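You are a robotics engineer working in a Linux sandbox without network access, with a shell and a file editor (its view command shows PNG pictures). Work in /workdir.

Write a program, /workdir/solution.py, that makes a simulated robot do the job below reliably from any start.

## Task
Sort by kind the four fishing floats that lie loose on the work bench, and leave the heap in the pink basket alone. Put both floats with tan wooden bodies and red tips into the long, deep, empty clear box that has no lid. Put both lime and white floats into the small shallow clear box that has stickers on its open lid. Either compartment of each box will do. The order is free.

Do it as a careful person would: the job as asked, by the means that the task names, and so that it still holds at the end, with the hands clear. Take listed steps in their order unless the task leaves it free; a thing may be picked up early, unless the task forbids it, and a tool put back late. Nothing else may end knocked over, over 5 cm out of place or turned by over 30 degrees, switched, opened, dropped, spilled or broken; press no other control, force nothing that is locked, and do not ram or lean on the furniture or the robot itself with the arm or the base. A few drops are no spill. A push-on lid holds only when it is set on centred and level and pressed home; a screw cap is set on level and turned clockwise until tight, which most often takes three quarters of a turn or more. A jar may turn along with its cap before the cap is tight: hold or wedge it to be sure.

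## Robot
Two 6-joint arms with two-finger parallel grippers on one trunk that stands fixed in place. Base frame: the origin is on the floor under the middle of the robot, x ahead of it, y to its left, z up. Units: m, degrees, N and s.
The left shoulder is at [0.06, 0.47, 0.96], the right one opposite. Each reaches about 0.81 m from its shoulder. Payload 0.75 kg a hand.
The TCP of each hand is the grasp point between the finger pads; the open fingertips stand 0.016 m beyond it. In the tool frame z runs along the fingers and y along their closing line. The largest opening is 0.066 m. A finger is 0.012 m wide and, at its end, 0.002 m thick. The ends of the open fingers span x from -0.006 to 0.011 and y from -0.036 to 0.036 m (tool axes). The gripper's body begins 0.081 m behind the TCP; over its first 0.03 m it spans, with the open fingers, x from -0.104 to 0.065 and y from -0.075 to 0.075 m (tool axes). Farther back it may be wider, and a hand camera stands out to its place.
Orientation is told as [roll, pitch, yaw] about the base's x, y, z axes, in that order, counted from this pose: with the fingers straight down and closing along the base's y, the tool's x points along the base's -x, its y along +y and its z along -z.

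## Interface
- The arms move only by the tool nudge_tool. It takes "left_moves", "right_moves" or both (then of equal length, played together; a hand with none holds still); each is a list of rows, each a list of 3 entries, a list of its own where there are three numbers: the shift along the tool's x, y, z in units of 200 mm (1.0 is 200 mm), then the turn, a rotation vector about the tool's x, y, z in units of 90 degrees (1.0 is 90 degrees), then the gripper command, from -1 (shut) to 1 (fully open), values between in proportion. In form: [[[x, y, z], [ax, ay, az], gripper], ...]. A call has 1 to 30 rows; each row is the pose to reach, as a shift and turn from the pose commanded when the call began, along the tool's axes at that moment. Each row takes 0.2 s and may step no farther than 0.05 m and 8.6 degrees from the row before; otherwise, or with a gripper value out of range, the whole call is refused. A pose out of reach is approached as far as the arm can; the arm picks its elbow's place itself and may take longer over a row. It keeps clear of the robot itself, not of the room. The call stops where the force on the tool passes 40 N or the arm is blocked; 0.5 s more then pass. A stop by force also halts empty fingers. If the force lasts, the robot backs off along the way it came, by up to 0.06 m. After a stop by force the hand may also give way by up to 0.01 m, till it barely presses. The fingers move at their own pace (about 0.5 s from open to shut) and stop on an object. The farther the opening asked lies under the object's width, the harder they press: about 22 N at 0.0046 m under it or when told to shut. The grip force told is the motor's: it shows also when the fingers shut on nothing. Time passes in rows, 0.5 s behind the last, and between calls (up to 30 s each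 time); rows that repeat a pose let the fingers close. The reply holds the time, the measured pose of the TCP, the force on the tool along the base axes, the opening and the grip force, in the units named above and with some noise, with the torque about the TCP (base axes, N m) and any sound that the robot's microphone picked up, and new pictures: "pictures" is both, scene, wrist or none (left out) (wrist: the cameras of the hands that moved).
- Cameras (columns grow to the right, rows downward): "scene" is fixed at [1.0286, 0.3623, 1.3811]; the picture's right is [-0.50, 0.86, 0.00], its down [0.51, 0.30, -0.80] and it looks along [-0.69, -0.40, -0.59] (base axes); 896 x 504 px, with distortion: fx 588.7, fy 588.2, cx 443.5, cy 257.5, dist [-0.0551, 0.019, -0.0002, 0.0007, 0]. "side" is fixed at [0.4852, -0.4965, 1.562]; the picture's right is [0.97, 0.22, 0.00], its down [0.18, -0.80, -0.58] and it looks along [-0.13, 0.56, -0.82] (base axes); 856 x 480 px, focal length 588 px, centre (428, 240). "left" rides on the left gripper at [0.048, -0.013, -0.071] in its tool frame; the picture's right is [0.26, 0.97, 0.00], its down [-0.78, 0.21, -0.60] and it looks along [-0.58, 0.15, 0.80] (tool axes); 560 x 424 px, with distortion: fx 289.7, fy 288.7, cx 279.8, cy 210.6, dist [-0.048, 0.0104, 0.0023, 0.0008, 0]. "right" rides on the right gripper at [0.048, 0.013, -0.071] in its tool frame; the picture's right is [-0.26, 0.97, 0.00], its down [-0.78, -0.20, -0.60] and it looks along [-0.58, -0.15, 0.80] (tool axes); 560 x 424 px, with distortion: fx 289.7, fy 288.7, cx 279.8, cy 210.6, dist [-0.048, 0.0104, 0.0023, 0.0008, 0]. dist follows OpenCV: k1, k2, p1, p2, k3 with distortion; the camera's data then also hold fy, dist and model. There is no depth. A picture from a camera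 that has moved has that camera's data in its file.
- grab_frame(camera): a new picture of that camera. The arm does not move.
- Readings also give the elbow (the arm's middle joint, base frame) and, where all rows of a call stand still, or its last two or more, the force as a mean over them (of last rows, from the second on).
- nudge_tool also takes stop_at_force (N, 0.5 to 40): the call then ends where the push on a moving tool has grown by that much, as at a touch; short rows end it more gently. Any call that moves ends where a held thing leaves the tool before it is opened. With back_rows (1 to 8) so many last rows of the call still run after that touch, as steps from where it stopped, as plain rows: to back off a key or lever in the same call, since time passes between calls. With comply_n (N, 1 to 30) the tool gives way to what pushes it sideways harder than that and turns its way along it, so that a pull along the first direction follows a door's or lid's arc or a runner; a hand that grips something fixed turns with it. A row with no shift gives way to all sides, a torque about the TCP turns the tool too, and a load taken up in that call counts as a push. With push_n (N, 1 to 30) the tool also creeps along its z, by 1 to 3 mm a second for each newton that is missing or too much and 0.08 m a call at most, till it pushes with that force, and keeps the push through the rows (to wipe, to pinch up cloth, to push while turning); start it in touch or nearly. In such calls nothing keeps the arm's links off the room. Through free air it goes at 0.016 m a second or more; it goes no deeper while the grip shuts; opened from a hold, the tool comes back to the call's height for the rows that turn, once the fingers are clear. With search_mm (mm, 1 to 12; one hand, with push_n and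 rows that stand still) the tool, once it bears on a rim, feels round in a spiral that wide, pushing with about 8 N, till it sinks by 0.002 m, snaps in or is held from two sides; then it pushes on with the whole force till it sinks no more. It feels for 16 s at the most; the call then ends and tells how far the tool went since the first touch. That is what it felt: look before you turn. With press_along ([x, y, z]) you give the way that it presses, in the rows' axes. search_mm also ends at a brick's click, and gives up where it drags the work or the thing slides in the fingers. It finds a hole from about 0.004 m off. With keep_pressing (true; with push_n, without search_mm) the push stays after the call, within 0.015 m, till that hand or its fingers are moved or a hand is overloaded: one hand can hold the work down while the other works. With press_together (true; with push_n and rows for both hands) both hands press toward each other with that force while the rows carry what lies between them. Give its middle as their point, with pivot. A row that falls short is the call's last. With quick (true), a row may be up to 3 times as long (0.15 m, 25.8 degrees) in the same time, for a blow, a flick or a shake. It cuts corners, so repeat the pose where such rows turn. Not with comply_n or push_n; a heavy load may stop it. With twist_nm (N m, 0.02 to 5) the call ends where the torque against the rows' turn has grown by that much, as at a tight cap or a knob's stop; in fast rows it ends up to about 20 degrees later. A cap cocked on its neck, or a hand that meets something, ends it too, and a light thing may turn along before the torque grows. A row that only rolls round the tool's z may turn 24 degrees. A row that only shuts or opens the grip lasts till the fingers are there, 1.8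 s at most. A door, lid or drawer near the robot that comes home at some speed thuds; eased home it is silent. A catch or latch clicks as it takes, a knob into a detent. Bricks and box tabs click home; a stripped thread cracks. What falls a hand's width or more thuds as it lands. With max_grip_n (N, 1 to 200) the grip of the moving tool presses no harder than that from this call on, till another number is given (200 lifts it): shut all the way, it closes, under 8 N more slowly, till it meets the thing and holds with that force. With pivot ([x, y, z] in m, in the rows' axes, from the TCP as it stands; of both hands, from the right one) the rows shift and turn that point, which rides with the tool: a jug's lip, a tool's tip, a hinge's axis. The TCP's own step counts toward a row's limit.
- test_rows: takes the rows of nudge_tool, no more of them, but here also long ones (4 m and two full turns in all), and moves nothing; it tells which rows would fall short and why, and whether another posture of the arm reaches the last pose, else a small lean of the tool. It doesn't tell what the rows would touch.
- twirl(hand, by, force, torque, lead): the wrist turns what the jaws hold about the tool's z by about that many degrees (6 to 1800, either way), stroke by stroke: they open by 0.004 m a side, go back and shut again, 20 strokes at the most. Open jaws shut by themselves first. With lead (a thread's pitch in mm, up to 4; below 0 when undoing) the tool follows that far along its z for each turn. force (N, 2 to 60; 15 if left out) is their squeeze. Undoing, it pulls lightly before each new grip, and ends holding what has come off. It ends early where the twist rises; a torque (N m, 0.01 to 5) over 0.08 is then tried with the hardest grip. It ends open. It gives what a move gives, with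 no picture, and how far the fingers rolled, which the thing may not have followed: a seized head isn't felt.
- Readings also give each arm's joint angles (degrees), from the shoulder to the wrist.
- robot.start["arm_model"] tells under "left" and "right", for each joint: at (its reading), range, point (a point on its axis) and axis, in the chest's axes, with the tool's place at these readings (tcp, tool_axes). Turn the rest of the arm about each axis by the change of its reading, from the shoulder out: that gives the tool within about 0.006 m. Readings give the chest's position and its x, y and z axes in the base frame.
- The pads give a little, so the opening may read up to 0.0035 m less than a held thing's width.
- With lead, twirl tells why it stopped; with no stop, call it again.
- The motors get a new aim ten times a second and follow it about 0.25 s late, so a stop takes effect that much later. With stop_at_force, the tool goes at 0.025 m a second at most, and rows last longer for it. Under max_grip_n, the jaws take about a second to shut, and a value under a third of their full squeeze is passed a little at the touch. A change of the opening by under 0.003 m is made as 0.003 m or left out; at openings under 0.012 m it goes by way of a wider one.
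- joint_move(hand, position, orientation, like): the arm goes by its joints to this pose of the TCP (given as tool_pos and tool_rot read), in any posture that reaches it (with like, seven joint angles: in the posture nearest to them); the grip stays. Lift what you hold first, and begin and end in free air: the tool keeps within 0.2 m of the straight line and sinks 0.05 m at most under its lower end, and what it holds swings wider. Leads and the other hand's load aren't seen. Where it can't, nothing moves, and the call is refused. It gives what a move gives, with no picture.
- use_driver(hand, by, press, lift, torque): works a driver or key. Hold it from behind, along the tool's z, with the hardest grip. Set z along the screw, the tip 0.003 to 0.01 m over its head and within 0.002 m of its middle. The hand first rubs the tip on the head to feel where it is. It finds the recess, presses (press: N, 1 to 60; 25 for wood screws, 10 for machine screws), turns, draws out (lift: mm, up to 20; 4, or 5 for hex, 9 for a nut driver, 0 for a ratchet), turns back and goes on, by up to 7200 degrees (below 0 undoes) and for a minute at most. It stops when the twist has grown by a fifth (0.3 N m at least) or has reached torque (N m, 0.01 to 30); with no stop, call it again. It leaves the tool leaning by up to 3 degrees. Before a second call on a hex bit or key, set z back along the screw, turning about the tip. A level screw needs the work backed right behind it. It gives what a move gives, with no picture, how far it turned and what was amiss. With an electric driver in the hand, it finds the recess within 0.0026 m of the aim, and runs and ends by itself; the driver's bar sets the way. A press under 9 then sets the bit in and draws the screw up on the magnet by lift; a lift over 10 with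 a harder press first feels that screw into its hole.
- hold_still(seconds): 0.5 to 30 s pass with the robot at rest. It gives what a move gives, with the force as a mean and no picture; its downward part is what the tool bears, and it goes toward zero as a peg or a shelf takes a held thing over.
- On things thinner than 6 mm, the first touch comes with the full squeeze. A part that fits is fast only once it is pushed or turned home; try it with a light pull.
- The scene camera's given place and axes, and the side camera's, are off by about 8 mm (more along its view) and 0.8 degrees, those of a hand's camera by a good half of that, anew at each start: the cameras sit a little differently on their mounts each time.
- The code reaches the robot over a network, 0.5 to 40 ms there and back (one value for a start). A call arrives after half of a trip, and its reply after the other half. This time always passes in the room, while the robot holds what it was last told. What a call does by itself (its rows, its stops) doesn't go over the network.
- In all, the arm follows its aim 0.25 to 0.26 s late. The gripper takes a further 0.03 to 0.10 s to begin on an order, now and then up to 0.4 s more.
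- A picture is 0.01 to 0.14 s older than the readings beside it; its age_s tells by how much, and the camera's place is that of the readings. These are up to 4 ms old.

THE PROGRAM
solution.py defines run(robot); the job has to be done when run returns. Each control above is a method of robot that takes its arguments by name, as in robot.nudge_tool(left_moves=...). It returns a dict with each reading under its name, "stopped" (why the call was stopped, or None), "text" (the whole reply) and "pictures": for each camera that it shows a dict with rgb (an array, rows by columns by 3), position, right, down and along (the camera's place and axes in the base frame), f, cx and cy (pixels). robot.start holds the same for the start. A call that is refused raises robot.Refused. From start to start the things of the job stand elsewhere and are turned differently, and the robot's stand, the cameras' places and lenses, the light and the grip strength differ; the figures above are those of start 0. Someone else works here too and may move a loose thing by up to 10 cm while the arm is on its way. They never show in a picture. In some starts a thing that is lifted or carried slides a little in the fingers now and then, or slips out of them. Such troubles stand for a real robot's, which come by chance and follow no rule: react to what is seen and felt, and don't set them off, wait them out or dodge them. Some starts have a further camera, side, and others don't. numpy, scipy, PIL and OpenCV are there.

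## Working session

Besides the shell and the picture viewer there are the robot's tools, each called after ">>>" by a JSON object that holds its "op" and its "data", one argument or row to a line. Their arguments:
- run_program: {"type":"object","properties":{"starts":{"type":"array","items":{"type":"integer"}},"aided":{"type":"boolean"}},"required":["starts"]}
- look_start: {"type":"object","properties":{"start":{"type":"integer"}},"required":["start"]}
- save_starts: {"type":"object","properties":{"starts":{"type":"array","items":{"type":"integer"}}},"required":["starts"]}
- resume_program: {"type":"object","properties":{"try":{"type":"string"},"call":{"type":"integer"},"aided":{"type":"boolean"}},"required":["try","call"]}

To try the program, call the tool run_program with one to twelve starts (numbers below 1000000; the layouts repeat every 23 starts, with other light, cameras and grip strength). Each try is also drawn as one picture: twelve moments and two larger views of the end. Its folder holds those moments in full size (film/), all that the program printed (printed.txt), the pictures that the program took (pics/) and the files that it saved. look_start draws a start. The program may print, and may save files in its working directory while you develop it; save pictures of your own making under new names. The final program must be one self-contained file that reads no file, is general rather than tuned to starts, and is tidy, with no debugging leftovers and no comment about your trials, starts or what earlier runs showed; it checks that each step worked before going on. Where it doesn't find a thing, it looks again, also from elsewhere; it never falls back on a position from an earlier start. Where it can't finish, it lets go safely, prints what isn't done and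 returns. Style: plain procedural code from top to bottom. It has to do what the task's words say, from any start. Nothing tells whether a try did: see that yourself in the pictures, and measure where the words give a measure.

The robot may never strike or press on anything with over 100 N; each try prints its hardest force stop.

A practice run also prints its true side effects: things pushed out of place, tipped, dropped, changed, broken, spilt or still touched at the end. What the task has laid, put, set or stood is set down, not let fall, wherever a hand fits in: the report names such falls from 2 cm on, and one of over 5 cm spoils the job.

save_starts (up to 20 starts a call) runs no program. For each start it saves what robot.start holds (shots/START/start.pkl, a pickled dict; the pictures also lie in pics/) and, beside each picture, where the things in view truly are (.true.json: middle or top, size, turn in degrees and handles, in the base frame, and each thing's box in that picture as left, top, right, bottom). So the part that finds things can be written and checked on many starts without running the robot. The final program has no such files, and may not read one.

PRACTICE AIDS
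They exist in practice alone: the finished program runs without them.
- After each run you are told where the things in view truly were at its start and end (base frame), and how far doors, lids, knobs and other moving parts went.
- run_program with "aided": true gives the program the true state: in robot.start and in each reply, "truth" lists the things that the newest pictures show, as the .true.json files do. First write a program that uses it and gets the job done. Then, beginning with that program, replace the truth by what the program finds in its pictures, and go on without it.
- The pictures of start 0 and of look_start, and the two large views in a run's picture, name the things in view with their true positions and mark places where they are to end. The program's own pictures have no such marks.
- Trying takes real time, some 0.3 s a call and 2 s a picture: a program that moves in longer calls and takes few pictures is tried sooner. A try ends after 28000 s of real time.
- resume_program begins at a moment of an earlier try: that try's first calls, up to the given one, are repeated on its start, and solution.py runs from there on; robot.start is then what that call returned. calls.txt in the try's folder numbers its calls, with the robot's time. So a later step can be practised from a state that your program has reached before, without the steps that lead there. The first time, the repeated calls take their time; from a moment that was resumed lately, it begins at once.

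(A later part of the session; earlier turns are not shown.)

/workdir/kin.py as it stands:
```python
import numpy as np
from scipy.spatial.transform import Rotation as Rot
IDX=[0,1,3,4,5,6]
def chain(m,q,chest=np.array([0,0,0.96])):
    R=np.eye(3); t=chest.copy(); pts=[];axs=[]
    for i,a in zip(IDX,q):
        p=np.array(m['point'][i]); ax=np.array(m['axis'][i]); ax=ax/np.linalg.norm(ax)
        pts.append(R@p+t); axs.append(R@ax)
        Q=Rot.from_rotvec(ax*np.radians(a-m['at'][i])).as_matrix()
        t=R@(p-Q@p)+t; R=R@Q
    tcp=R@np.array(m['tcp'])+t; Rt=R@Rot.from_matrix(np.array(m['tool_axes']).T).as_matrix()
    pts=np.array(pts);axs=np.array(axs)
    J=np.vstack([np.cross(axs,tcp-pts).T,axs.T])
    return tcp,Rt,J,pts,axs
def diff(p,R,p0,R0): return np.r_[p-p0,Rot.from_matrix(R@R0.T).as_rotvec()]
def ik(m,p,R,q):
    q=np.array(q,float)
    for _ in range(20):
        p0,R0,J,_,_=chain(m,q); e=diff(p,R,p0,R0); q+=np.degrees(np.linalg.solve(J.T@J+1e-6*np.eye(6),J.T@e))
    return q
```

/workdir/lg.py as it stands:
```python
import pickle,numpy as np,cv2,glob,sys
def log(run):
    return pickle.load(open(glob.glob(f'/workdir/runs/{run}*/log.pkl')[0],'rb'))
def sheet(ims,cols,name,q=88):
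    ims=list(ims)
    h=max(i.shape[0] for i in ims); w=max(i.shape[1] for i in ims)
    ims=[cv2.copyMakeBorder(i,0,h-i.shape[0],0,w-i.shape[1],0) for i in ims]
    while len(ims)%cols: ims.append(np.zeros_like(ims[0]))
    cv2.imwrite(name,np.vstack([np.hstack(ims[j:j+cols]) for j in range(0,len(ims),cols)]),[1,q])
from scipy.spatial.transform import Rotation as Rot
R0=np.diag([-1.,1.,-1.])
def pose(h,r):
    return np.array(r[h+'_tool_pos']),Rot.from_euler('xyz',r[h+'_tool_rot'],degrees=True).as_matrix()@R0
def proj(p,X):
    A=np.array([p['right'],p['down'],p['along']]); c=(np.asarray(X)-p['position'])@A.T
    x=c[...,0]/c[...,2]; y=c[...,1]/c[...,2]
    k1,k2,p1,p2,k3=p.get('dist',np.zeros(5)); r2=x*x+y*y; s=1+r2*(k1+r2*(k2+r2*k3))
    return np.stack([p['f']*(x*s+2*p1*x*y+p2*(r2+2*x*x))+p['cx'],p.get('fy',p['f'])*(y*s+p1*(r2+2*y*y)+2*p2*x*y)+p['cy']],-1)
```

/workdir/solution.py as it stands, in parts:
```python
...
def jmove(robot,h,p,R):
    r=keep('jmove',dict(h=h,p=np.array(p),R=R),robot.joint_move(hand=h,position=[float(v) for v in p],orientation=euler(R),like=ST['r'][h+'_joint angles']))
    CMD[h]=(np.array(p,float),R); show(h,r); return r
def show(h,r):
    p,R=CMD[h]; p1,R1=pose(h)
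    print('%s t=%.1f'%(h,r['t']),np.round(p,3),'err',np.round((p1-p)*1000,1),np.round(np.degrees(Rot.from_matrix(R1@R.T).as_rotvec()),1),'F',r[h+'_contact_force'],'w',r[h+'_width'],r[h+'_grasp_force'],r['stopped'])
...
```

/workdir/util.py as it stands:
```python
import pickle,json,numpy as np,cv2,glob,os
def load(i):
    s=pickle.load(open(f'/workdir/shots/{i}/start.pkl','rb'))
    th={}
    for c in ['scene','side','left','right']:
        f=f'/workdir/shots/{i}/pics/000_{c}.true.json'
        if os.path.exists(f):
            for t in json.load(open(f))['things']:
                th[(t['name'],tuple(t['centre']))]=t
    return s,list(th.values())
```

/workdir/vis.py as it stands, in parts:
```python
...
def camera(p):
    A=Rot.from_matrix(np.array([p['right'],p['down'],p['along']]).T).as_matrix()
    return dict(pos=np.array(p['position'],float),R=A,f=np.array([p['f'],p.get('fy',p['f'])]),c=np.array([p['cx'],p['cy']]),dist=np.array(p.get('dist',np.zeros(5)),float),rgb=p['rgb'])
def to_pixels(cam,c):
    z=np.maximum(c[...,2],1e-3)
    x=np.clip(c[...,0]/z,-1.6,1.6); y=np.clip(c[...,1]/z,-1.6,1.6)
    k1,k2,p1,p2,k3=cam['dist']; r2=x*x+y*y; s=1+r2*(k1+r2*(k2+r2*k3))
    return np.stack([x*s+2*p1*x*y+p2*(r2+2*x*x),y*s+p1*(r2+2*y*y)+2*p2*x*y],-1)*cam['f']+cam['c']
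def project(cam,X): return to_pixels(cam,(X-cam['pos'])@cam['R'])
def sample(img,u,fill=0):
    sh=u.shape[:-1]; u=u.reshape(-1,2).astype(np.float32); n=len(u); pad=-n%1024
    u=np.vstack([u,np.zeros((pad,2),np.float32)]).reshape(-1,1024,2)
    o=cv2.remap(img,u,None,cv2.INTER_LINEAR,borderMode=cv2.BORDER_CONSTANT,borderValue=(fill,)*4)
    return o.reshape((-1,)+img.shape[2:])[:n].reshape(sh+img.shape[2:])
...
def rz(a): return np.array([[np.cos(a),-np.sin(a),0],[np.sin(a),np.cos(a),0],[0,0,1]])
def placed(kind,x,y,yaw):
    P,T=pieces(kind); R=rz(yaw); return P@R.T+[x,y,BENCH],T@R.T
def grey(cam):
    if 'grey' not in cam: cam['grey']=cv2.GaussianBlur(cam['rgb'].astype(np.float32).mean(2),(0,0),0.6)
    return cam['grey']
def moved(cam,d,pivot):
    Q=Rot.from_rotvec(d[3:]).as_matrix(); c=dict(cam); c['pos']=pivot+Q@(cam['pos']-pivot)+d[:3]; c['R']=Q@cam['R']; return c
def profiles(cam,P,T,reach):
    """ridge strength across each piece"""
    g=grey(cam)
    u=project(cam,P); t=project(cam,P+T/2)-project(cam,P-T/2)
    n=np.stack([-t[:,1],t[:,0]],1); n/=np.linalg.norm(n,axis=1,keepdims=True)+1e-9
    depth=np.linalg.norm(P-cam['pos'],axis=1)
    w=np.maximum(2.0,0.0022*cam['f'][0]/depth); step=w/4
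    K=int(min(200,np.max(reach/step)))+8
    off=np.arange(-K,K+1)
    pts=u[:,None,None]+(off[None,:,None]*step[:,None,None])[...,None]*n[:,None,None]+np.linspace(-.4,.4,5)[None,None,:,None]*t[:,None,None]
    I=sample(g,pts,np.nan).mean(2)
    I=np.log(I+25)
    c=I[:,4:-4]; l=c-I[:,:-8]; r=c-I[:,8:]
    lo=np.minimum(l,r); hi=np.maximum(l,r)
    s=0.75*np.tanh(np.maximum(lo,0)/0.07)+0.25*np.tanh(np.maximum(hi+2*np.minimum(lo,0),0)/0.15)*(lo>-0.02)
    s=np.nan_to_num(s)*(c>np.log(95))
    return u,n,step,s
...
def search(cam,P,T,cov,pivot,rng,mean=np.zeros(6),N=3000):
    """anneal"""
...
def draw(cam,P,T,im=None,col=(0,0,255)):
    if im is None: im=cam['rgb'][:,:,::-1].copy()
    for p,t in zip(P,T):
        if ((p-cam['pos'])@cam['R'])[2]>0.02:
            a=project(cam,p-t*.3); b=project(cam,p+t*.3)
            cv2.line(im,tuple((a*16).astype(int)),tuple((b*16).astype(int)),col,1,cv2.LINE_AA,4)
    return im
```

View /workdir/v/a.jpg

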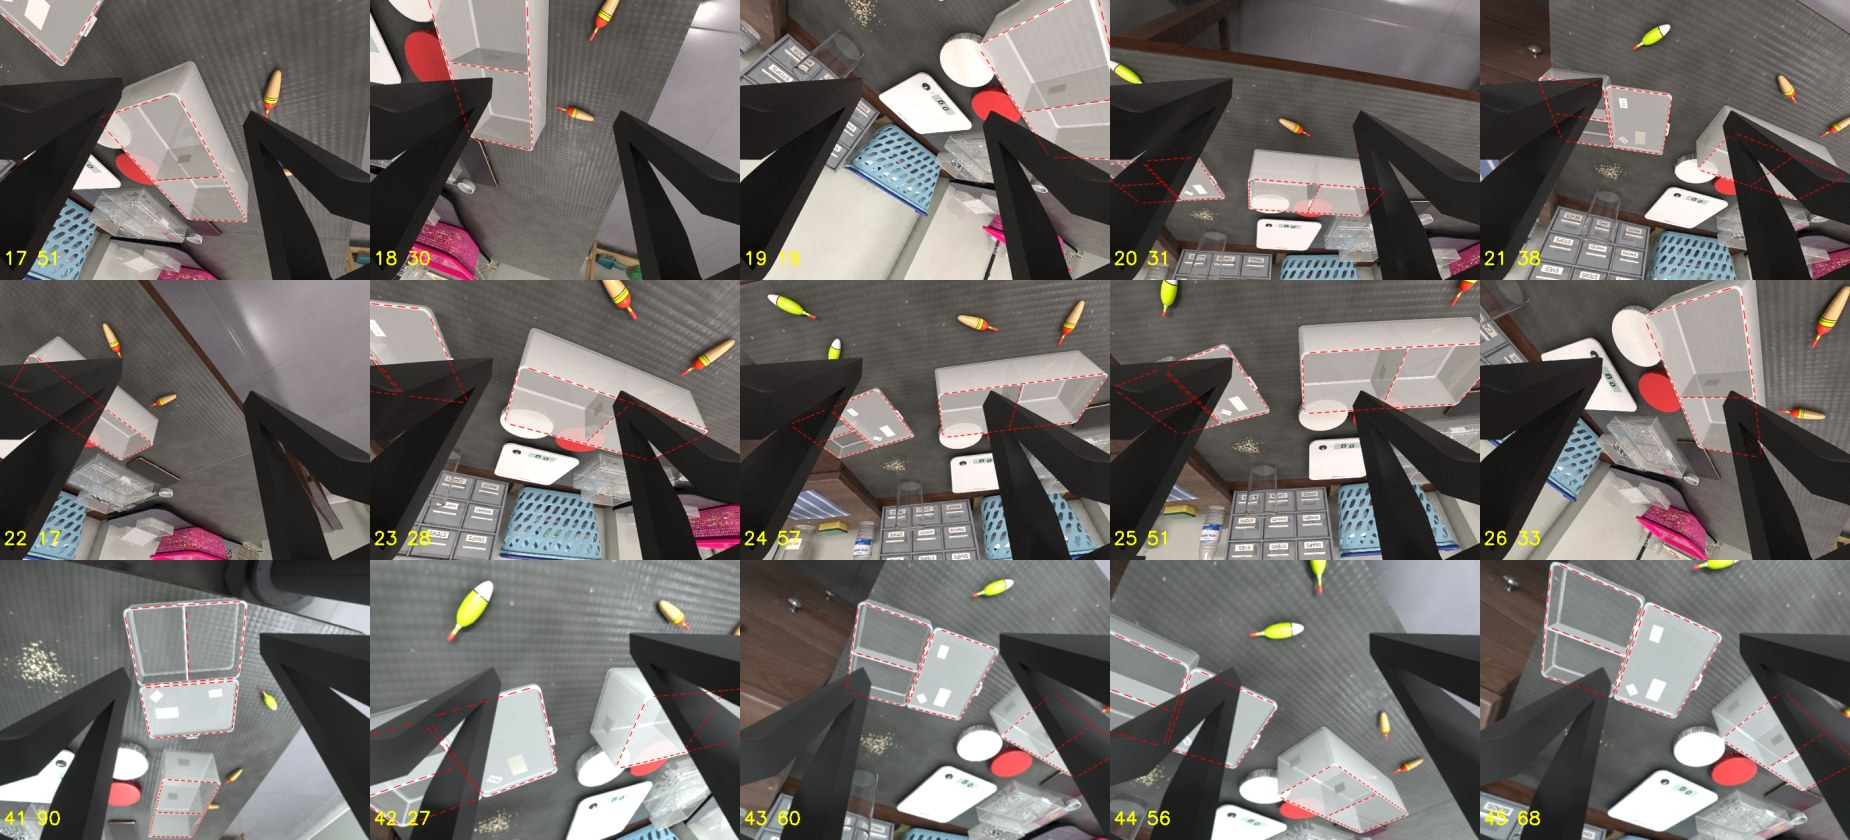

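```bash
cd /workdir; cat >> vis.py <<'E'
def ridge_points(cam,P,T,reach=4):
    c=(P-cam['pos'])@cam['R']; u=to_pixels(cam,c); H,W=cam['rgb'].shape[:2]
    ok=np.flatnonzero((c[:,2]>0.03)&(u>3).all(1)&(u<[W-4,H-4]).all(1))
    u,n,step,s=profiles(cam,P[ok],T[ok],np.full(len(ok),4.))
    K=s.shape[1]//2; s=s[:,K-reach:K+reach+1]; w=np.maximum(s-0.5*s.max(1,keepdims=True),0)
    good=(s.max(1)>0.35)&(np.abs(s.argmax(1)-reach)<reach)
    o=(w*np.arange(-reach,reach+1)).sum(1)/(w.sum(1)+1e-9)*step
    return ok[good],(u+n*o[:,None])[good],n[good],step[good]
E
cat > t2.py <<'E'
from lg import *
from vis import *
from kin import *
from scipy.optimize import least_squares
np.set_printoptions(precision=2,suppress=True,linewidth=170)
L=log('004'); am=L[0][2]['arm_model']
P1,T1=placed('deep',0.622,0.085,np.radians(-135)); P2,T2=placed('shallow',0.44,-0.168,np.radians(-30))
P=np.vstack([P1,P2]);T=np.vstack([T1,T2])
F=pickle.load(open('fit004.pkl','rb'))
for h in('left','right'):
  D=[]
  for k,c,d,s,q,t,R in F:
    if c!=h or s<24: continue
    cam=camera(L[k][2]['pictures'][c]); i,u,n,st=ridge_points(moved(cam,d,t),P,T)
    qm=ik(am[h],t,R,q); _,_,J,pts,axs=chain(am[h],qm)
    lead=(ik(am[h],L[k][1]['p'],L[k][1]['R'],q)-qm) if k else np.zeros(6)
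    # gravity moment
    coms=np.array([(pts[1]+pts[2])/2,(pts[2]+pts[4])/2,pts[4]*.5+t*.5+R@[-0.015,0,0]]); m=np.array([.8,.8,.9])
    tau=np.array([sum(m[j]*9.8*np.cross(coms[j]-pts[a],[0,0,-1])@axs[a] for j in range(3) if j>=[0,0,1,2,2,2][a]) for a in range(6)])
    D.append(dict(k=k,cam=cam,t=t,R=R,q=qm,i=i,u=u,n=n,st=st,tau=tau,lead=lead,d=d))
  def camof(x,e,mode):
    dq=x[:6].copy()
    if 'g' in mode: dq+=x[12:18]*e['tau']
    if 'b' in mode: dq+=x[18:24]*np.tanh(e['tau']/0.03)
    if 'l' in mode: dq+=x[24:30]*e['lead']
    t,R,_,_,_=chain(am[h],e['q']+dq)
    c=dict(e['cam']); pl=e['R'].T@(c['pos']-e['t'])+x[6:9]/1000; Rl=Rot.from_rotvec(np.radians(x[9:12])).as_matrix()@e['R'].T@c['R']
    c['pos']=t+R@pl; c['R']=R@Rl; return c,t,R
  for mode in('','g','b','l','gbl'):
    def res(x):
        Pq=np.vstack([placed('deep',0.622+x[30]/1e3,0.085+x[31]/1e3,np.radians(-135+x[32]))[0],placed('shallow',0.44+x[33]/1e3,-0.168+x[34]/1e3,np.radians(-30+x[35]))[0]])
        return np.concatenate([((project(camof(x,e,mode)[0],Pq[e['i']])-e['u'])*e['n']).sum(1)/(e['st']*2) for e in D]+[x/np.r_[[4]*6,[3]*3,[.4]*3,[1]*18,[.3]*6]])
    o=least_squares(res,np.zeros(36),loss='soft_l1',f_scale=0.5); r=o.fun[:-36]
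    print(h,mode,'rms',r.std().round(3),'mad',np.median(abs(r)).round(3),'dq',o.x[:6],'mount',o.x[6:12],*( [o.x[12:18]] if 'g' in mode else []),*([o.x[18:24]] if 'b' in mode else []),*([o.x[24:30]] if 'l' in mode else []))
    if mode=='':
        print('  per pic',np.array([np.abs(v).mean() for v in np.split(r,np.cumsum([len(e['i']) for e in D])[:-1])]))
        print('  tcp err',[tuple(np.round((camof(o.x,e,mode)[1]-e['t'])*1000).astype(int).tolist()) for e in D[:8]])
E
time python3 t2.py
```

```text
left  rms 0.757 mad 0.42 dq [ 0.55  0.43 -0.38 -0.9  -5.39 -2.23] mount [-0.22  0.24 -2.75  0.07 -0.92  0.03]
  per pic [0.61 0.4  0.68 0.63 0.69 0.48 0.66 0.52 0.43 0.48 0.5  0.62 0.65 0.61 0.47 0.44 1.07 0.55 0.56 0.53]
  tcp err [(15, -14, 0), (12, -15, 2), (15, -13, 2), (16, -13, 0), (10, -17, 0), (13, -15, 3), (13, -15, 1), (13, -15, 2)]
left g rms 0.731 mad 0.394 dq [ 0.5   0.85 -1.68 -0.95 -5.2  -2.22] mount [-0.25  0.43 -0.86  0.11 -1.08  0.03] [-0.   -0.04  0.26  0.96  0.07  0.13]
left b rms 0.753 mad 0.4 dq [ 0.62  0.29 -0.29 -0.95 -5.87 -2.15] mount [-0.18  0.26 -1.84  0.12 -1.17  0.03] [ 0.    0.02 -0.02  0.13  0.72  0.06]
left l rms 0.721 mad 0.435 dq [ 0.7   0.3   0.06 -0.99 -5.63 -2.23] mount [-0.07  0.49 -3.2   0.15 -1.02  0.02] [ 0.06  0.02 -0.01  0.48  0.04  0.14]
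left gbl rms 0.703 mad 0.403 dq [ 0.79  0.17 -0.16 -1.09 -6.17 -2.18] mount [-0.24  0.74 -1.44  0.25 -1.36  0.02] [-0.   -0.    0.06  0.75  0.13 -0.51] [ 0.    0.01 -0.01  0.13  0.86 -0.03] [0.05 0.04 0.02 0.35 0.08 0.1 ]
right  rms 0.512 mad 0.265 dq [-1.19 -0.4   0.38  2.73  1.82  4.21] mount [-4.82 -4.17  2.15  0.22  0.05  0.04]
  per pic [0.56 0.29 0.45 0.52 0.37 0.41 0.34 0.4  0.31 0.48 0.4  0.27 0.37 0.31 0.26 0.41 0.28 0.33 0.41 0.32]
  tcp err [(-5, -7, 1), (-6, -5, 2), (0, -9, 0), (-5, -6, 1), (-2, -7, 2), (-4, -7, 2), (-2, -8, 1), (-4, -7, 2)]
right g rms 0.49 mad 0.266 dq [-1.23 -0.56  0.97  2.72  1.84  4.24] mount [-4.8  -4.12  2.64  0.19  0.18  0.04] [ 0.    0.02 -0.19 -0.56  0.42  2.27]
right b rms 0.507 mad 0.263 dq [-1.2  -0.39  0.35  2.75  1.23  4.2 ] mount [-4.75 -3.98  2.29  0.25  0.06  0.04] [ 0.   -0.02  0.02 -0.    0.62  0.13]
right l rms 0.509 mad 0.251 dq [-1.2  -0.34  0.29  2.72  1.89  4.22] mount [-4.74 -4.32  2.2   0.19  0.03  0.04] [-0.03  0.    0.02 -0.1  -0.02 -0.01]
right gbl rms 0.489 mad 0.247 dq [-1.24 -0.47  0.86  2.72  2.45  4.2 ] mount [-4.71 -4.13  2.5   0.2   0.2   0.04] [-0.    0.02 -0.19 -0.92  0.47  0.04] [-0.   -0.03  0.05  0.01 -0.62  0.18] [-0.03  0.    0.01 -0.07  0.02  0.01]
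real	1m6.976s
user	1m23.149s
sys	0m0.315s
```

```bash
cd /workdir
cat > t3.py <<'E'
from lg import *
from vis import *
from util import load
L=log('004'); F=pickle.load(open('fit004.pkl','rb'))
_,th=load(0); ims=[]
for t in th:
  if 'float' not in t['name']: continue
  C=np.array(t['centre']); best=[]
  for k,c,d,s,q,tt,R in F:
    if s<24: continue
    cam=moved(camera(L[k][2]['pictures'][c]),d,tt); a=rz(np.radians(t['yaw']))[:,0]
    u=project(cam,C+np.outer([-.03,0,.03],a))
    if (u<3).any() or (u[:,0]>556).any() or (u[:,1]>118).any(): continue
    v=C-cam['pos']; best.append((np.linalg.norm(v)*(1+2*abs(v@a)/np.linalg.norm(v)),k,cam))
  for _,k,cam in sorted(best,key=lambda b:b[0])[:2]:
    v=C-cam['pos']; l=np.cross(v,a); l/=np.linalg.norm(l)
    A,B=np.meshgrid(np.arange(-.035,.035,.0001),np.arange(-.011,.011,.0001))
    im=sample(cam['rgb'][:,:,::-1].copy(),project(cam,C+A[...,None]*a+B[...,None]*l)).copy()
    for x in range(0,700,50): cv2.line(im,(x,0),(x,25 if x!=350 else 220),(255,255,0),1)
    for y in range(10,220,50): cv2.line(im,(0,y),(25,y),(255,255,0),1)
    cv2.putText(im,f'{k} along {v@a/np.linalg.norm(v):.2f} d {np.linalg.norm(v):.2f}',(30,212),0,.5,(0,255,255),1)
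    ims.append(im)
sheet(ims,2,'v/a.jpg')
E
python3 t3.py
```

```text
(no output)
```

View /workdir/v/a.jpg

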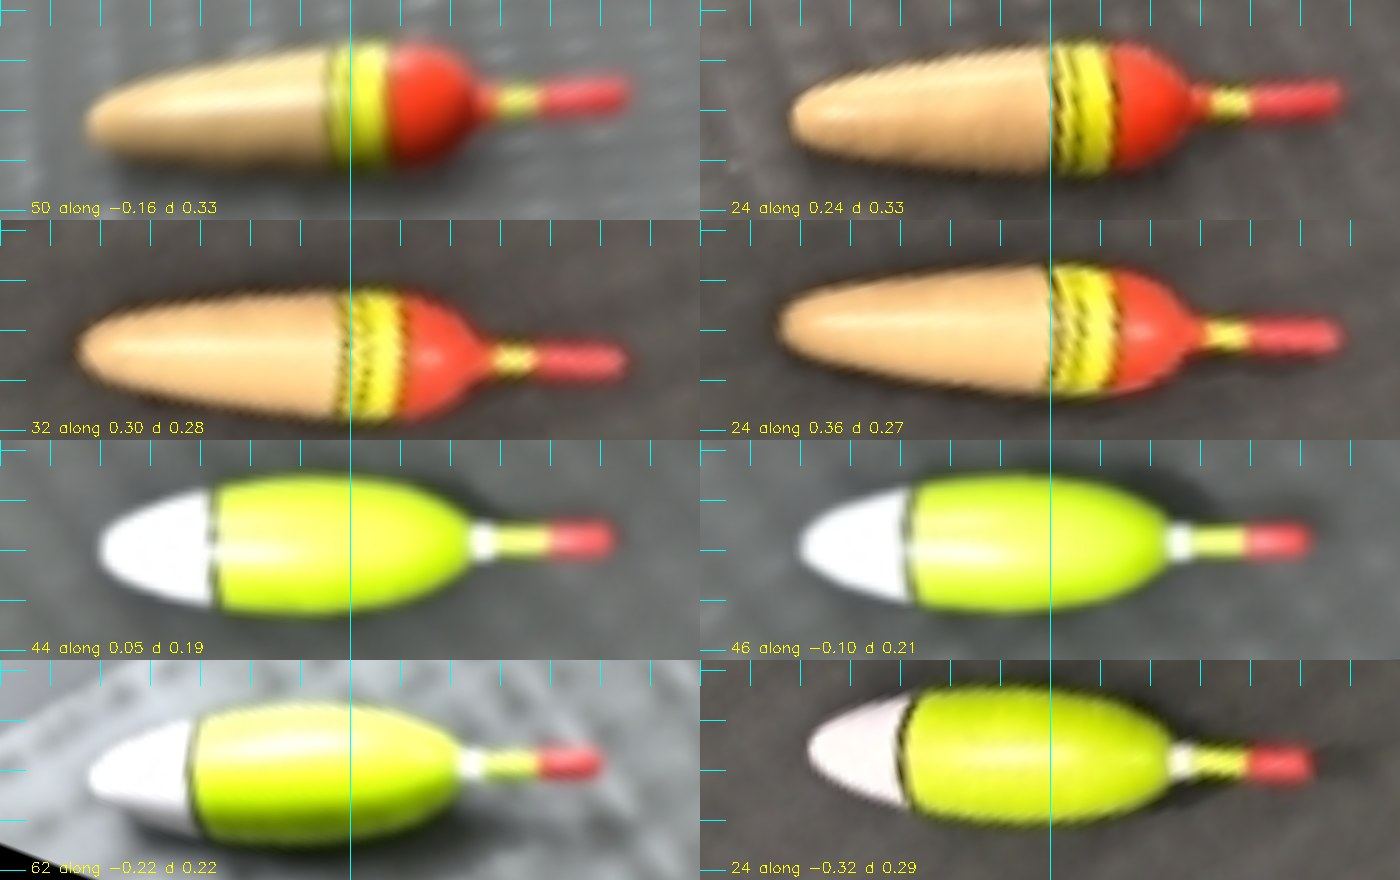

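```bash
cd /workdir
cat > t4.py <<'E'
from lg import *
from vis import *
import vis
from util import load
from scipy.optimize import least_squares
np.set_printoptions(precision=2,suppress=True,linewidth=170)
# corners: far tip, far root, near tip, near root  (x, y beyond the pad, z) mm
G0=np.array([[-2,0,16],[-15,3,-25],[8,1,16],[15,15,-15.]])
def fpieces(G,w):
    P=[];T=[]
    for sg in(-1,1):
        C=(G/1000+[0,w/2,0])*[1,sg,1]
        for a,b,n in((C[1],C[0],9),(C[0],C[2],3),(C[2],C[3],7)):
            for k in range(n): P.append(a+(b-a)*(k+1)/(n+1)); T.append((b-a)/(n+1)*sg)
    return np.array(P),np.array(T)
def profiles(cam,P,T,reach):
    g=grey(cam)
    u=project(cam,P); t=project(cam,P+T/2)-project(cam,P-T/2)
    n=np.stack([-t[:,1],t[:,0]],1); n/=np.linalg.norm(n,axis=1,keepdims=True)+1e-9
    step=np.full(len(P),0.6); K=int(min(200,np.max(reach/step)))+8; off=np.arange(-K,K+1)
    pts=u[:,None,None]+(off[None,:,None]*step[:,None,None])[...,None]*n[:,None,None]+np.linspace(-.4,.4,5)[None,None,:,None]*t[:,None,None]
    I=sample(g,pts,np.nan).mean(2)
    a=I[:,:-8]; b=I[:,8:]
    s=np.tanh(np.maximum(SG*(I[:,6:-2]-I[:,2:-6]),0)/(0.35*np.maximum(np.maximum(a,b),40)))*np.clip((95-np.minimum(a,b))/30,0,1)
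    return u,n,step,np.nan_to_num(s)
vis.profiles=profiles; SG=1
def toolcam(p,h,r):
    cam=camera(p); t,R=pose(h,r); cam['pos']=R.T@(cam['pos']-t); cam['R']=R.T@cam['R']; return cam
cams=[]
for i in range(40):
    s,_=load(i)
    for h in('left','right'): cams.append((toolcam(s['pictures'][h],h,s),s[h+'_width'],h))
print(np.mean([c[0]['pos'] for c in cams[::2]],0)*1000,np.std([c[0]['pos'] for c in cams[::2]],0)*1000)
rng=np.random.default_rng(0); cov=np.diag(np.r_[[.003]*3,[np.radians(.4)]*3]**2)
P,T=fpieces(G0,0.066); tot={}
for SG in(1,-1): tot[SG]=np.mean([search(c,P,T,cov,c['pos'],rng,N=600)[1] for c,w,h in cams[:6]])
SG=max(tot,key=tot.get); print(tot)
G=G0.copy()
for it in range(3):
    D=[];M=[]
    for c,w,h in cams:
        P,T=fpieces(G,w); d,s,_=search(c,P,T,cov,c['pos'],rng,N=600); M.append(ridge_points(moved(c,d,c['pos']),P,T,reach=6)); D.append(d)
    D=np.array(D); sg=np.sqrt(np.diag(cov))
    # Gauss-Newton on shape and mounts
    for gn in range(3):
        H=np.zeros((12+6*80,)*2); g=np.zeros(12+480); H[:12,:12]=np.eye(12)/4; g[:12]=-(G-G0).ravel()/4; rr=[]
        for j,((c,w,h),(i,u,n,st)) in enumerate(zip(cams,M)):
            f=lambda G,d:((project(moved(c,d,c['pos']),fpieces(G,w)[0][i])-u)*n).sum(1)
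            r=f(G,D[j]); J=np.stack([(f(G+e.reshape(4,3)*.01,D[j])-r)/.01 for e in np.eye(12)]+[(f(G,D[j]+e*1e-5)-r)/1e-5 for e in np.eye(6)],1)
            W=1/(1+r**2); ix=np.r_[0:12,12+6*j:18+6*j]; H[np.ix_(ix,ix)]+=J.T@(J*W[:,None]); g[ix]-=J.T@(W*r); rr.append(r)
            H[ix[12:],ix[12:]]+=1/sg**2; g[ix[12:]]-=D[j]/sg**2
        x=np.linalg.solve(H,g); G+=x[:12].reshape(4,3); D+=x[12:].reshape(80,6)
    print(G.round(1).tolist(),'mad',np.median(abs(np.concatenate(rr))),'n',np.percentile([len(r) for r in rr],[0,10,50,100]))
print('mean',D[::2].mean(0)*1000,D[1::2].mean(0)*1000,'sd',D.std(0)*1000,'max',abs(D).max(0)*1000); print(D[:2]*1000)
o=np.argsort([len(r) for r in rr])[[0,1,2,3,20,40]]
sheet([draw(moved(cams[j][0],D[j],cams[j][0]['pos']),*fpieces(G,.066)) for j in o],3,'v/a.jpg')
E
time python3 t4.py
```

```text
[ 47.81 -12.02 -70.57] [0.14 0.14 0.15]
{1: np.float64(1.067124155535797), -1: np.float64(20.12934472065006)}
[[0.1, -1.3, 13.7], [-13.9, 2.5, -26.0], [9.4, -0.6, 15.1], [16.2, 12.6, -17.2]] mad 0.11010319386830991 n [18.  25.8 34.  38. ]
[[0.1, -1.3, 13.7], [-14.0, 2.5, -26.3], [9.5, -0.8, 15.1], [16.1, 12.3, -16.5]] mad 0.11055864109907798 n [17. 24. 34. 38.]
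[[0.1, -1.3, 13.8], [-14.0, 2.5, -26.4], [9.5, -0.8, 15.1], [16.1, 12.3, -16.5]] mad 0.11067118933132224 n [17. 24. 34. 38.]
mean [-0.42  0.16  0.82  1.16  0.02 -3.48] [ 0.1  -0.91 -0.48 -0.08 -0.06  0.73] sd [3.   2.46 4.16 3.52 2.04 4.5 ] max [ 7.3   7.2   9.07  9.38  4.63 12.14]
[[-2.71 -0.17 -0.42  3.06 -3.9  -4.86]
 [-4.58 -4.68  2.08  2.26 -0.81  0.46]]
real	0m21.223s
user	0m33.152s
sys	0m0.505s
```

View /workdir/v/a.jpg

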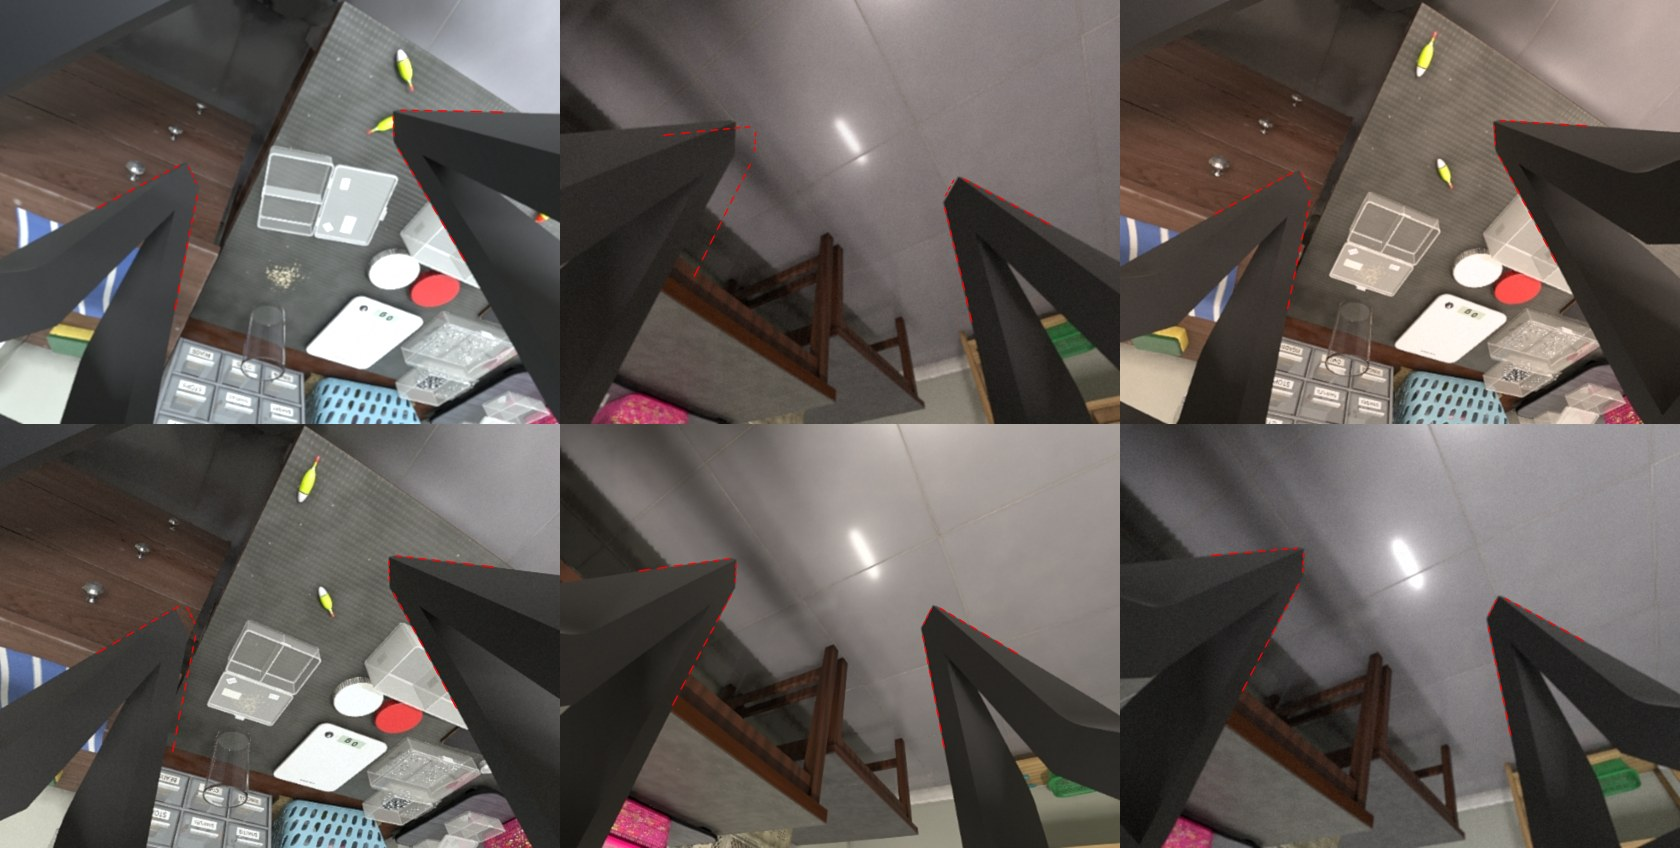

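```bash
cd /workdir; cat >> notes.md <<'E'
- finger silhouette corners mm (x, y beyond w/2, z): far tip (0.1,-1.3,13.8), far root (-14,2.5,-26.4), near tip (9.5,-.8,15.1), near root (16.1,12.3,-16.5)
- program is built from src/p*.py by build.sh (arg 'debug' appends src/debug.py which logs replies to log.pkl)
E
mkdir -p src; cat > src/p1.py <<'E'
"""Sort the four loose fishing floats into their boxes.

The boxes are found by their bright rims, the floats by their colours. The rims and the hands' own
fingertips also calibrate the arms and cameras. Each float is pinched off the bench, carried low and
set down on the floor of its box; every step is checked by sight or by feel.
"""
import cv2
import numpy as np
from scipy.ndimage import gaussian_filter1d, maximum_filter, maximum_filter1d
from scipy.spatial.transform import Rotation

# ------------------------------------------------------------------ the things (metres, radians)

DEG = np.pi / 180
UP = np.array([0.0, 0.0, 1.0])
HANDS = ("left", "right")
BENCH = 0.76                                    # height of the bench top
WORK_AREA = (0.20, 0.86, -0.48, 0.52)           # x and y limits of the bench within the arms' reach

# A box's x runs along it, with the divider at x = 0; the open lid lies on its +y side.
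BOXES = {
    "deep": {"half": np.array([0.108, 0.048]), "height": 0.062, "lid": None},
    "shallow": {"half": np.array([0.063, 0.045]), "height": 0.030, "lid": (0.047, 0.137)},
}
WALL = 0.002
STICKERS = np.array([[0.0294, 0.094, 0.024], [-0.038, 0.0675, 0.024], [0.040, 0.065, 0.024]])

# Floats, in mm from the thickest place toward the antenna: radii, and the upper ends of the colours.
FLOATS = {
    "wooden": {
        "box": "deep",
        "at": [-27, -25, -20, -15, -10, -5, 0, 4, 7, 10, 12, 13.5, 27],
        "radius": [0.5, 2.4, 3.8, 4.7, 5.4, 5.9, 6.1, 6.1, 5.7, 4.5, 2.5, 1.2, 1.3],
        "bands": [(-1.5, "tan"), (4.5, "yellow"), (13.5, "red"), (18, "yellow"), (27, "red")],
    },
    "lime": {
        "box": "shallow",
        "at": [-21.5, -20, -16, -11, -6, 0, 6, 11, 14, 15.5, 29.5],
        "radius": [0.5, 2.2, 4.2, 5.6, 6.4, 6.7, 6.1, 4.6, 2.8, 1.3, 1.4],
        "bands": [(-10.3, "white"), (15.5, "lime"), (18, "white"), (23, "lime"), (29.5, "red")],
    },
}
CHROMA = {"tan": (60, 45), "yellow": (140, 15), "red": (20, 165), "lime": (165, -18), "white": (0, 0)}  # G-B, R-G
FLOAT_RADIUS = 0.0064
FLOATS_OF_A_KIND = 2

# ------------------------------------------------------------------ the robot

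JOINTS = [0, 1, 3, 4, 5, 6]                     # the readings that belong to real joints
FINGERS_DOWN = np.diag([-1.0, 1.0, -1.0])
FULL_OPENING = 0.066
WRIST_TO_TCP = 0.2
WRIST_REACH = 0.594                             # farthest the wrist is sent from the shoulder
PAD = np.array([0.004, 0.0, 0.011])             # where a float is pinched, in the tool frame
# Cross-sections of a finger: tool z, least and greatest x, inner and outer y beyond half the opening.
FINGER = np.array([
    [0.016, -0.001, 0.009, -0.001, 0.002],
    [0.003, -0.006, 0.012, 0.000, 0.008],
    [-0.017, -0.012, 0.017, 0.002, 0.017],
    [-0.037, -0.021, 0.024, 0.004, 0.026],
    [-0.052, -0.028, 0.029, 0.005, 0.028],
    [-0.081, -0.022, 0.022, 0.006, 0.028],
])
# Blocks around the rail and the two camera housings, as least and greatest x, y, z.
BODY = np.array([
    [[-0.022, -0.076, -0.115], [0.022, 0.076, -0.081]],
    [[0.038, -0.026, -0.094], [0.066, 0.026, -0.068]],
    [[-0.110, -0.026, -0.140], [-0.055, 0.026, -0.092]],
])
# A finger's outline in its hand's camera: far root, far tip, near tip, near root.
FINGER_OUTLINE = np.array([[-14.0, 2.5, -26.4], [0.1, -1.3, 13.8], [9.5, -0.8, 15.1], [16.1, 12.3, -16.5]]) / 1000

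# ------------------------------------------------------------------ the unknowns and how well they are known

ARM_SPREAD = np.r_[np.array([0.9, 0.9, 0.9, 3.5, 3.5, 3.5]) * DEG, [0.0035] * 3, [0.35 * DEG] * 3]
CAMERA_SPREAD = np.r_[[0.007] * 3, [0.7 * DEG] * 3]
BOX_SPREAD = np.array([0.05, 0.05, 20 * DEG])
PLAY_SPREAD = np.r_[[0.001] * 3, [0.3 * DEG] * 3]   # what a hand's pose is off by in a single picture
SPREADS = {"left": ARM_SPREAD, "right": ARM_SPREAD, "scene": CAMERA_SPREAD, "side": CAMERA_SPREAD,
           "deep": BOX_SPREAD, "shallow": BOX_SPREAD, "play": PLAY_SPREAD}


def new_world(start):
    """All that the program knows: estimates with their covariance, the readings and the commands."""
    ends = np.cumsum([len(s) for s in SPREADS.values()])
    spread = np.concatenate(list(SPREADS.values()))
    return {
        "slot": {name: np.arange(end - len(s), end) for (name, s), end in zip(SPREADS.items(), ends)},
        "x": np.zeros(len(spread)),
        "cov": np.diag(spread ** 2),
        "found": set(),
        "calibrated": set(),
        "floats": [],
        "model": start["arm_model"],
        "chest": np.array(start["chest position"]),
        "fixed": [name for name in ("scene", "side") if name in start["pictures"]],
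        "reading": start,
        "arm": {},
        "rng": np.random.default_rng(1),
    }


def forget(world, name, value):
    """Give an unknown a new value and take it as no better known than at first."""
    slot = world["slot"][name]
    world["x"][slot] = value
    world["cov"][slot, :] = world["cov"][:, slot] = 0
    world["cov"][slot, slot] = SPREADS[name] ** 2


def slopes(function, x, slots):
    """The derivatives of function(x) by the unknowns in slots."""
    base = function(x)
    columns = []
    for i in slots:
        shifted = x.copy()
        shifted[i] += 1e-5
        columns.append((function(shifted) - base) / 1e-5)
    return base, np.stack(columns, 1)


def absorb(world, misfit, names):
    """Robust, iterated Kalman update; misfit(x) gives measurement errors in units of their noise."""
    slots = np.concatenate([world["slot"][name] for name in names])
    before, cov = world["x"], world["cov"]
    x = before.copy()
    for turn in range(4):
        error, jacobian = slopes(misfit, x, slots)
        noise = 1 + error ** 2 if turn else np.ones(len(error))
        cross = cov[:, slots] @ jacobian.T
        gain = np.linalg.solve(jacobian @ cross[slots] + np.diag(noise), cross.T).T
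        x = before + gain @ (jacobian @ (x - before)[slots] - error)
    cov = cov - gain @ cross.T
    world["x"], world["cov"] = x, (cov + cov.T) / 2


# ------------------------------------------------------------------ geometry and kinematics

def turn_by(vector):
    return cv2.Rodrigues(np.asarray(vector, float))[0]


def turn_of(matrix):
    return Rotation.from_matrix(matrix).as_rotvec()


def wrap(angle):
    return (angle + np.pi) % (2 * np.pi) - np.pi


def unit(v):
    return v / (np.linalg.norm(v, axis=-1, keepdims=True) + 1e-12)


def level(yaw):
    """The level direction with this heading."""
    return np.stack([np.cos(yaw), np.sin(yaw), np.zeros_like(yaw)], -1)


def heading(v):
    return np.arctan2(v[..., 1], v[..., 0])


def tool_axes(yaw, roll=0.0, pitch=0.0):
    """Fingers down, then turned; roll is the slope of the closing line, pitch the lean about it."""
    angles = np.stack(np.broadcast_arrays(yaw, roll, pitch), -1)
    return Rotation.from_euler("ZXY", angles).as_matrix() @ FINGERS_DOWN


def shoulder(world, hand):
    return world["chest"] + world["model"][hand]["point"][1]


def forward(world, hand, q):
    """The TCP, the tool's axes and the Jacobian at joint angles q."""
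    model = world["model"][hand]
    axes, shift = np.eye(3), world["chest"]
    points, lines = [], []
    for i, angle in zip(JOINTS, q):
        point, line = np.array(model["point"][i]), unit(np.array(model["axis"][i]))
        points.append(axes @ point + shift)
        lines.append(axes @ line)
        axes = axes @ turn_by(line * (angle - model["at"][i] * DEG))
        shift = points[-1] - axes @ point
    tcp = axes @ model["tcp"] + shift
    u, _, v = np.linalg.svd(np.array(model["tool_axes"]).T)
    return tcp, axes @ u @ v, np.vstack([np.cross(lines, tcp - np.array(points)).T, np.transpose(lines)])


def inverse(world, hand, tcp, axes, seed):
    """The joint angles near seed that give this pose, or come closest to it."""
    q = np.array(seed, float)
    for _ in range(40):
        at, turned, jacobian = forward(world, hand, q)
        error = np.r_[tcp - at, turn_of(axes @ turned.T)]
        if np.abs(error).max() < 2e-5:
            break
        step = np.linalg.solve(jacobian.T @ jacobian + 1e-5 * np.eye(6), jacobian.T @ error)
        q += step / max(1.0, np.abs(step).max() / 0.3)
        q[2] = max(q[2], 20 * DEG)
    return q


def spin_of(world, hand, tcp, axes):
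    """How far the tool is turned about the vertical from the arm's plane."""
    outward = heading(tcp - axes[..., 2] * WRIST_TO_TCP - shoulder(world, hand))
    own = np.arctan2(-axes[..., 1, 0] - axes[..., 0, 1], axes[..., 1, 1] - axes[..., 0, 0])
    return wrap(own - outward)


def posture(world, hand, tcp, axes):
    """The joint angles for a pose, with the elbow up and the wrist within its range."""
    side = 1 if hand == "right" else -1
    outward = heading(tcp - shoulder(world, hand))
    seed = [side * outward, 35 * DEG, 65 * DEG, 0, 65 * DEG, -side * spin_of(world, hand, tcp, axes)]
    return inverse(world, hand, tcp, axes, seed)


def wrist_distance(world, hand, tcp, axes):
    return np.linalg.norm(tcp - axes[..., 2] * WRIST_TO_TCP - shoulder(world, hand), axis=-1)


def read_pose(reading, hand):
    turned = Rotation.from_euler("xyz", reading[hand + "_tool_rot"], degrees=True).as_matrix()
    return np.array(reading[hand + "_tool_pos"]), turned @ FINGERS_DOWN


def read_joints(world, hand):
    """The motors' angles; the pose reading gives them more finely than the joint reading does."""
    rough = np.array(world["reading"][hand + "_joint angles"])[JOINTS] * DEG
    return inverse(world, hand, *read_pose(world["reading"], hand), rough)


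def joint_offsets(world, hand):
    return world["x"][world["slot"][hand][:6]]


def true_pose(world, hand):
    return forward(world, hand, read_joints(world, hand) + joint_offsets(world, hand))[:2]


def finger_points(opening, z):
    """The corners of both fingers' cross-sections at these tool z, as (finger, point, xyz)."""
    z = np.asarray(z, float)
    x0, x1, y0, y1 = (np.interp(-z, -FINGER[:, 0], FINGER[:, k]) for k in range(1, 5))
    one = np.concatenate([np.stack([x, y + opening / 2, z], 1) for x in (x0, x1) for y in (y0, y1)])
    return np.stack([one, one * [1, -1, 1]])


def box_pose(world, box, x=None):
    """The middle of a box's foot and its axes."""
    px, py, yaw = (world["x"] if x is None else x)[world["slot"][box]]
    return np.array([px, py, BENCH]), turn_by(UP * yaw)


def box_holding(world, point):
    """The box that a point lies in or over, if any."""
    for box in sorted(world["found"]):
        origin, axes = box_pose(world, box)
        if (np.abs((point - origin) @ axes)[:2] < BOXES[box]["half"]).all():
            return box
    return None

E
cat > src/p2.py <<'E'

# ------------------------------------------------------------------ cameras

def project(camera, points):
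    local = (points - camera["position"]) @ camera["axes"]
    depth = np.maximum(local[..., 2], 1e-3)
    x, y = np.clip(local[..., 0] / depth, -1.6, 1.6), np.clip(local[..., 1] / depth, -1.6, 1.6)
    k1, k2, p1, p2, k3 = camera["dist"]
    r2 = x * x + y * y
    radial = 1 + r2 * (k1 + r2 * (k2 + r2 * k3))
    bent = np.stack([x * radial + 2 * p1 * x * y + p2 * (r2 + 2 * x * x),
                     y * radial + p1 * (r2 + 2 * y * y) + 2 * p2 * x * y], -1)
    return bent * camera["focal"] + camera["centre"]


def sample(image, pixels, outside=0.0):
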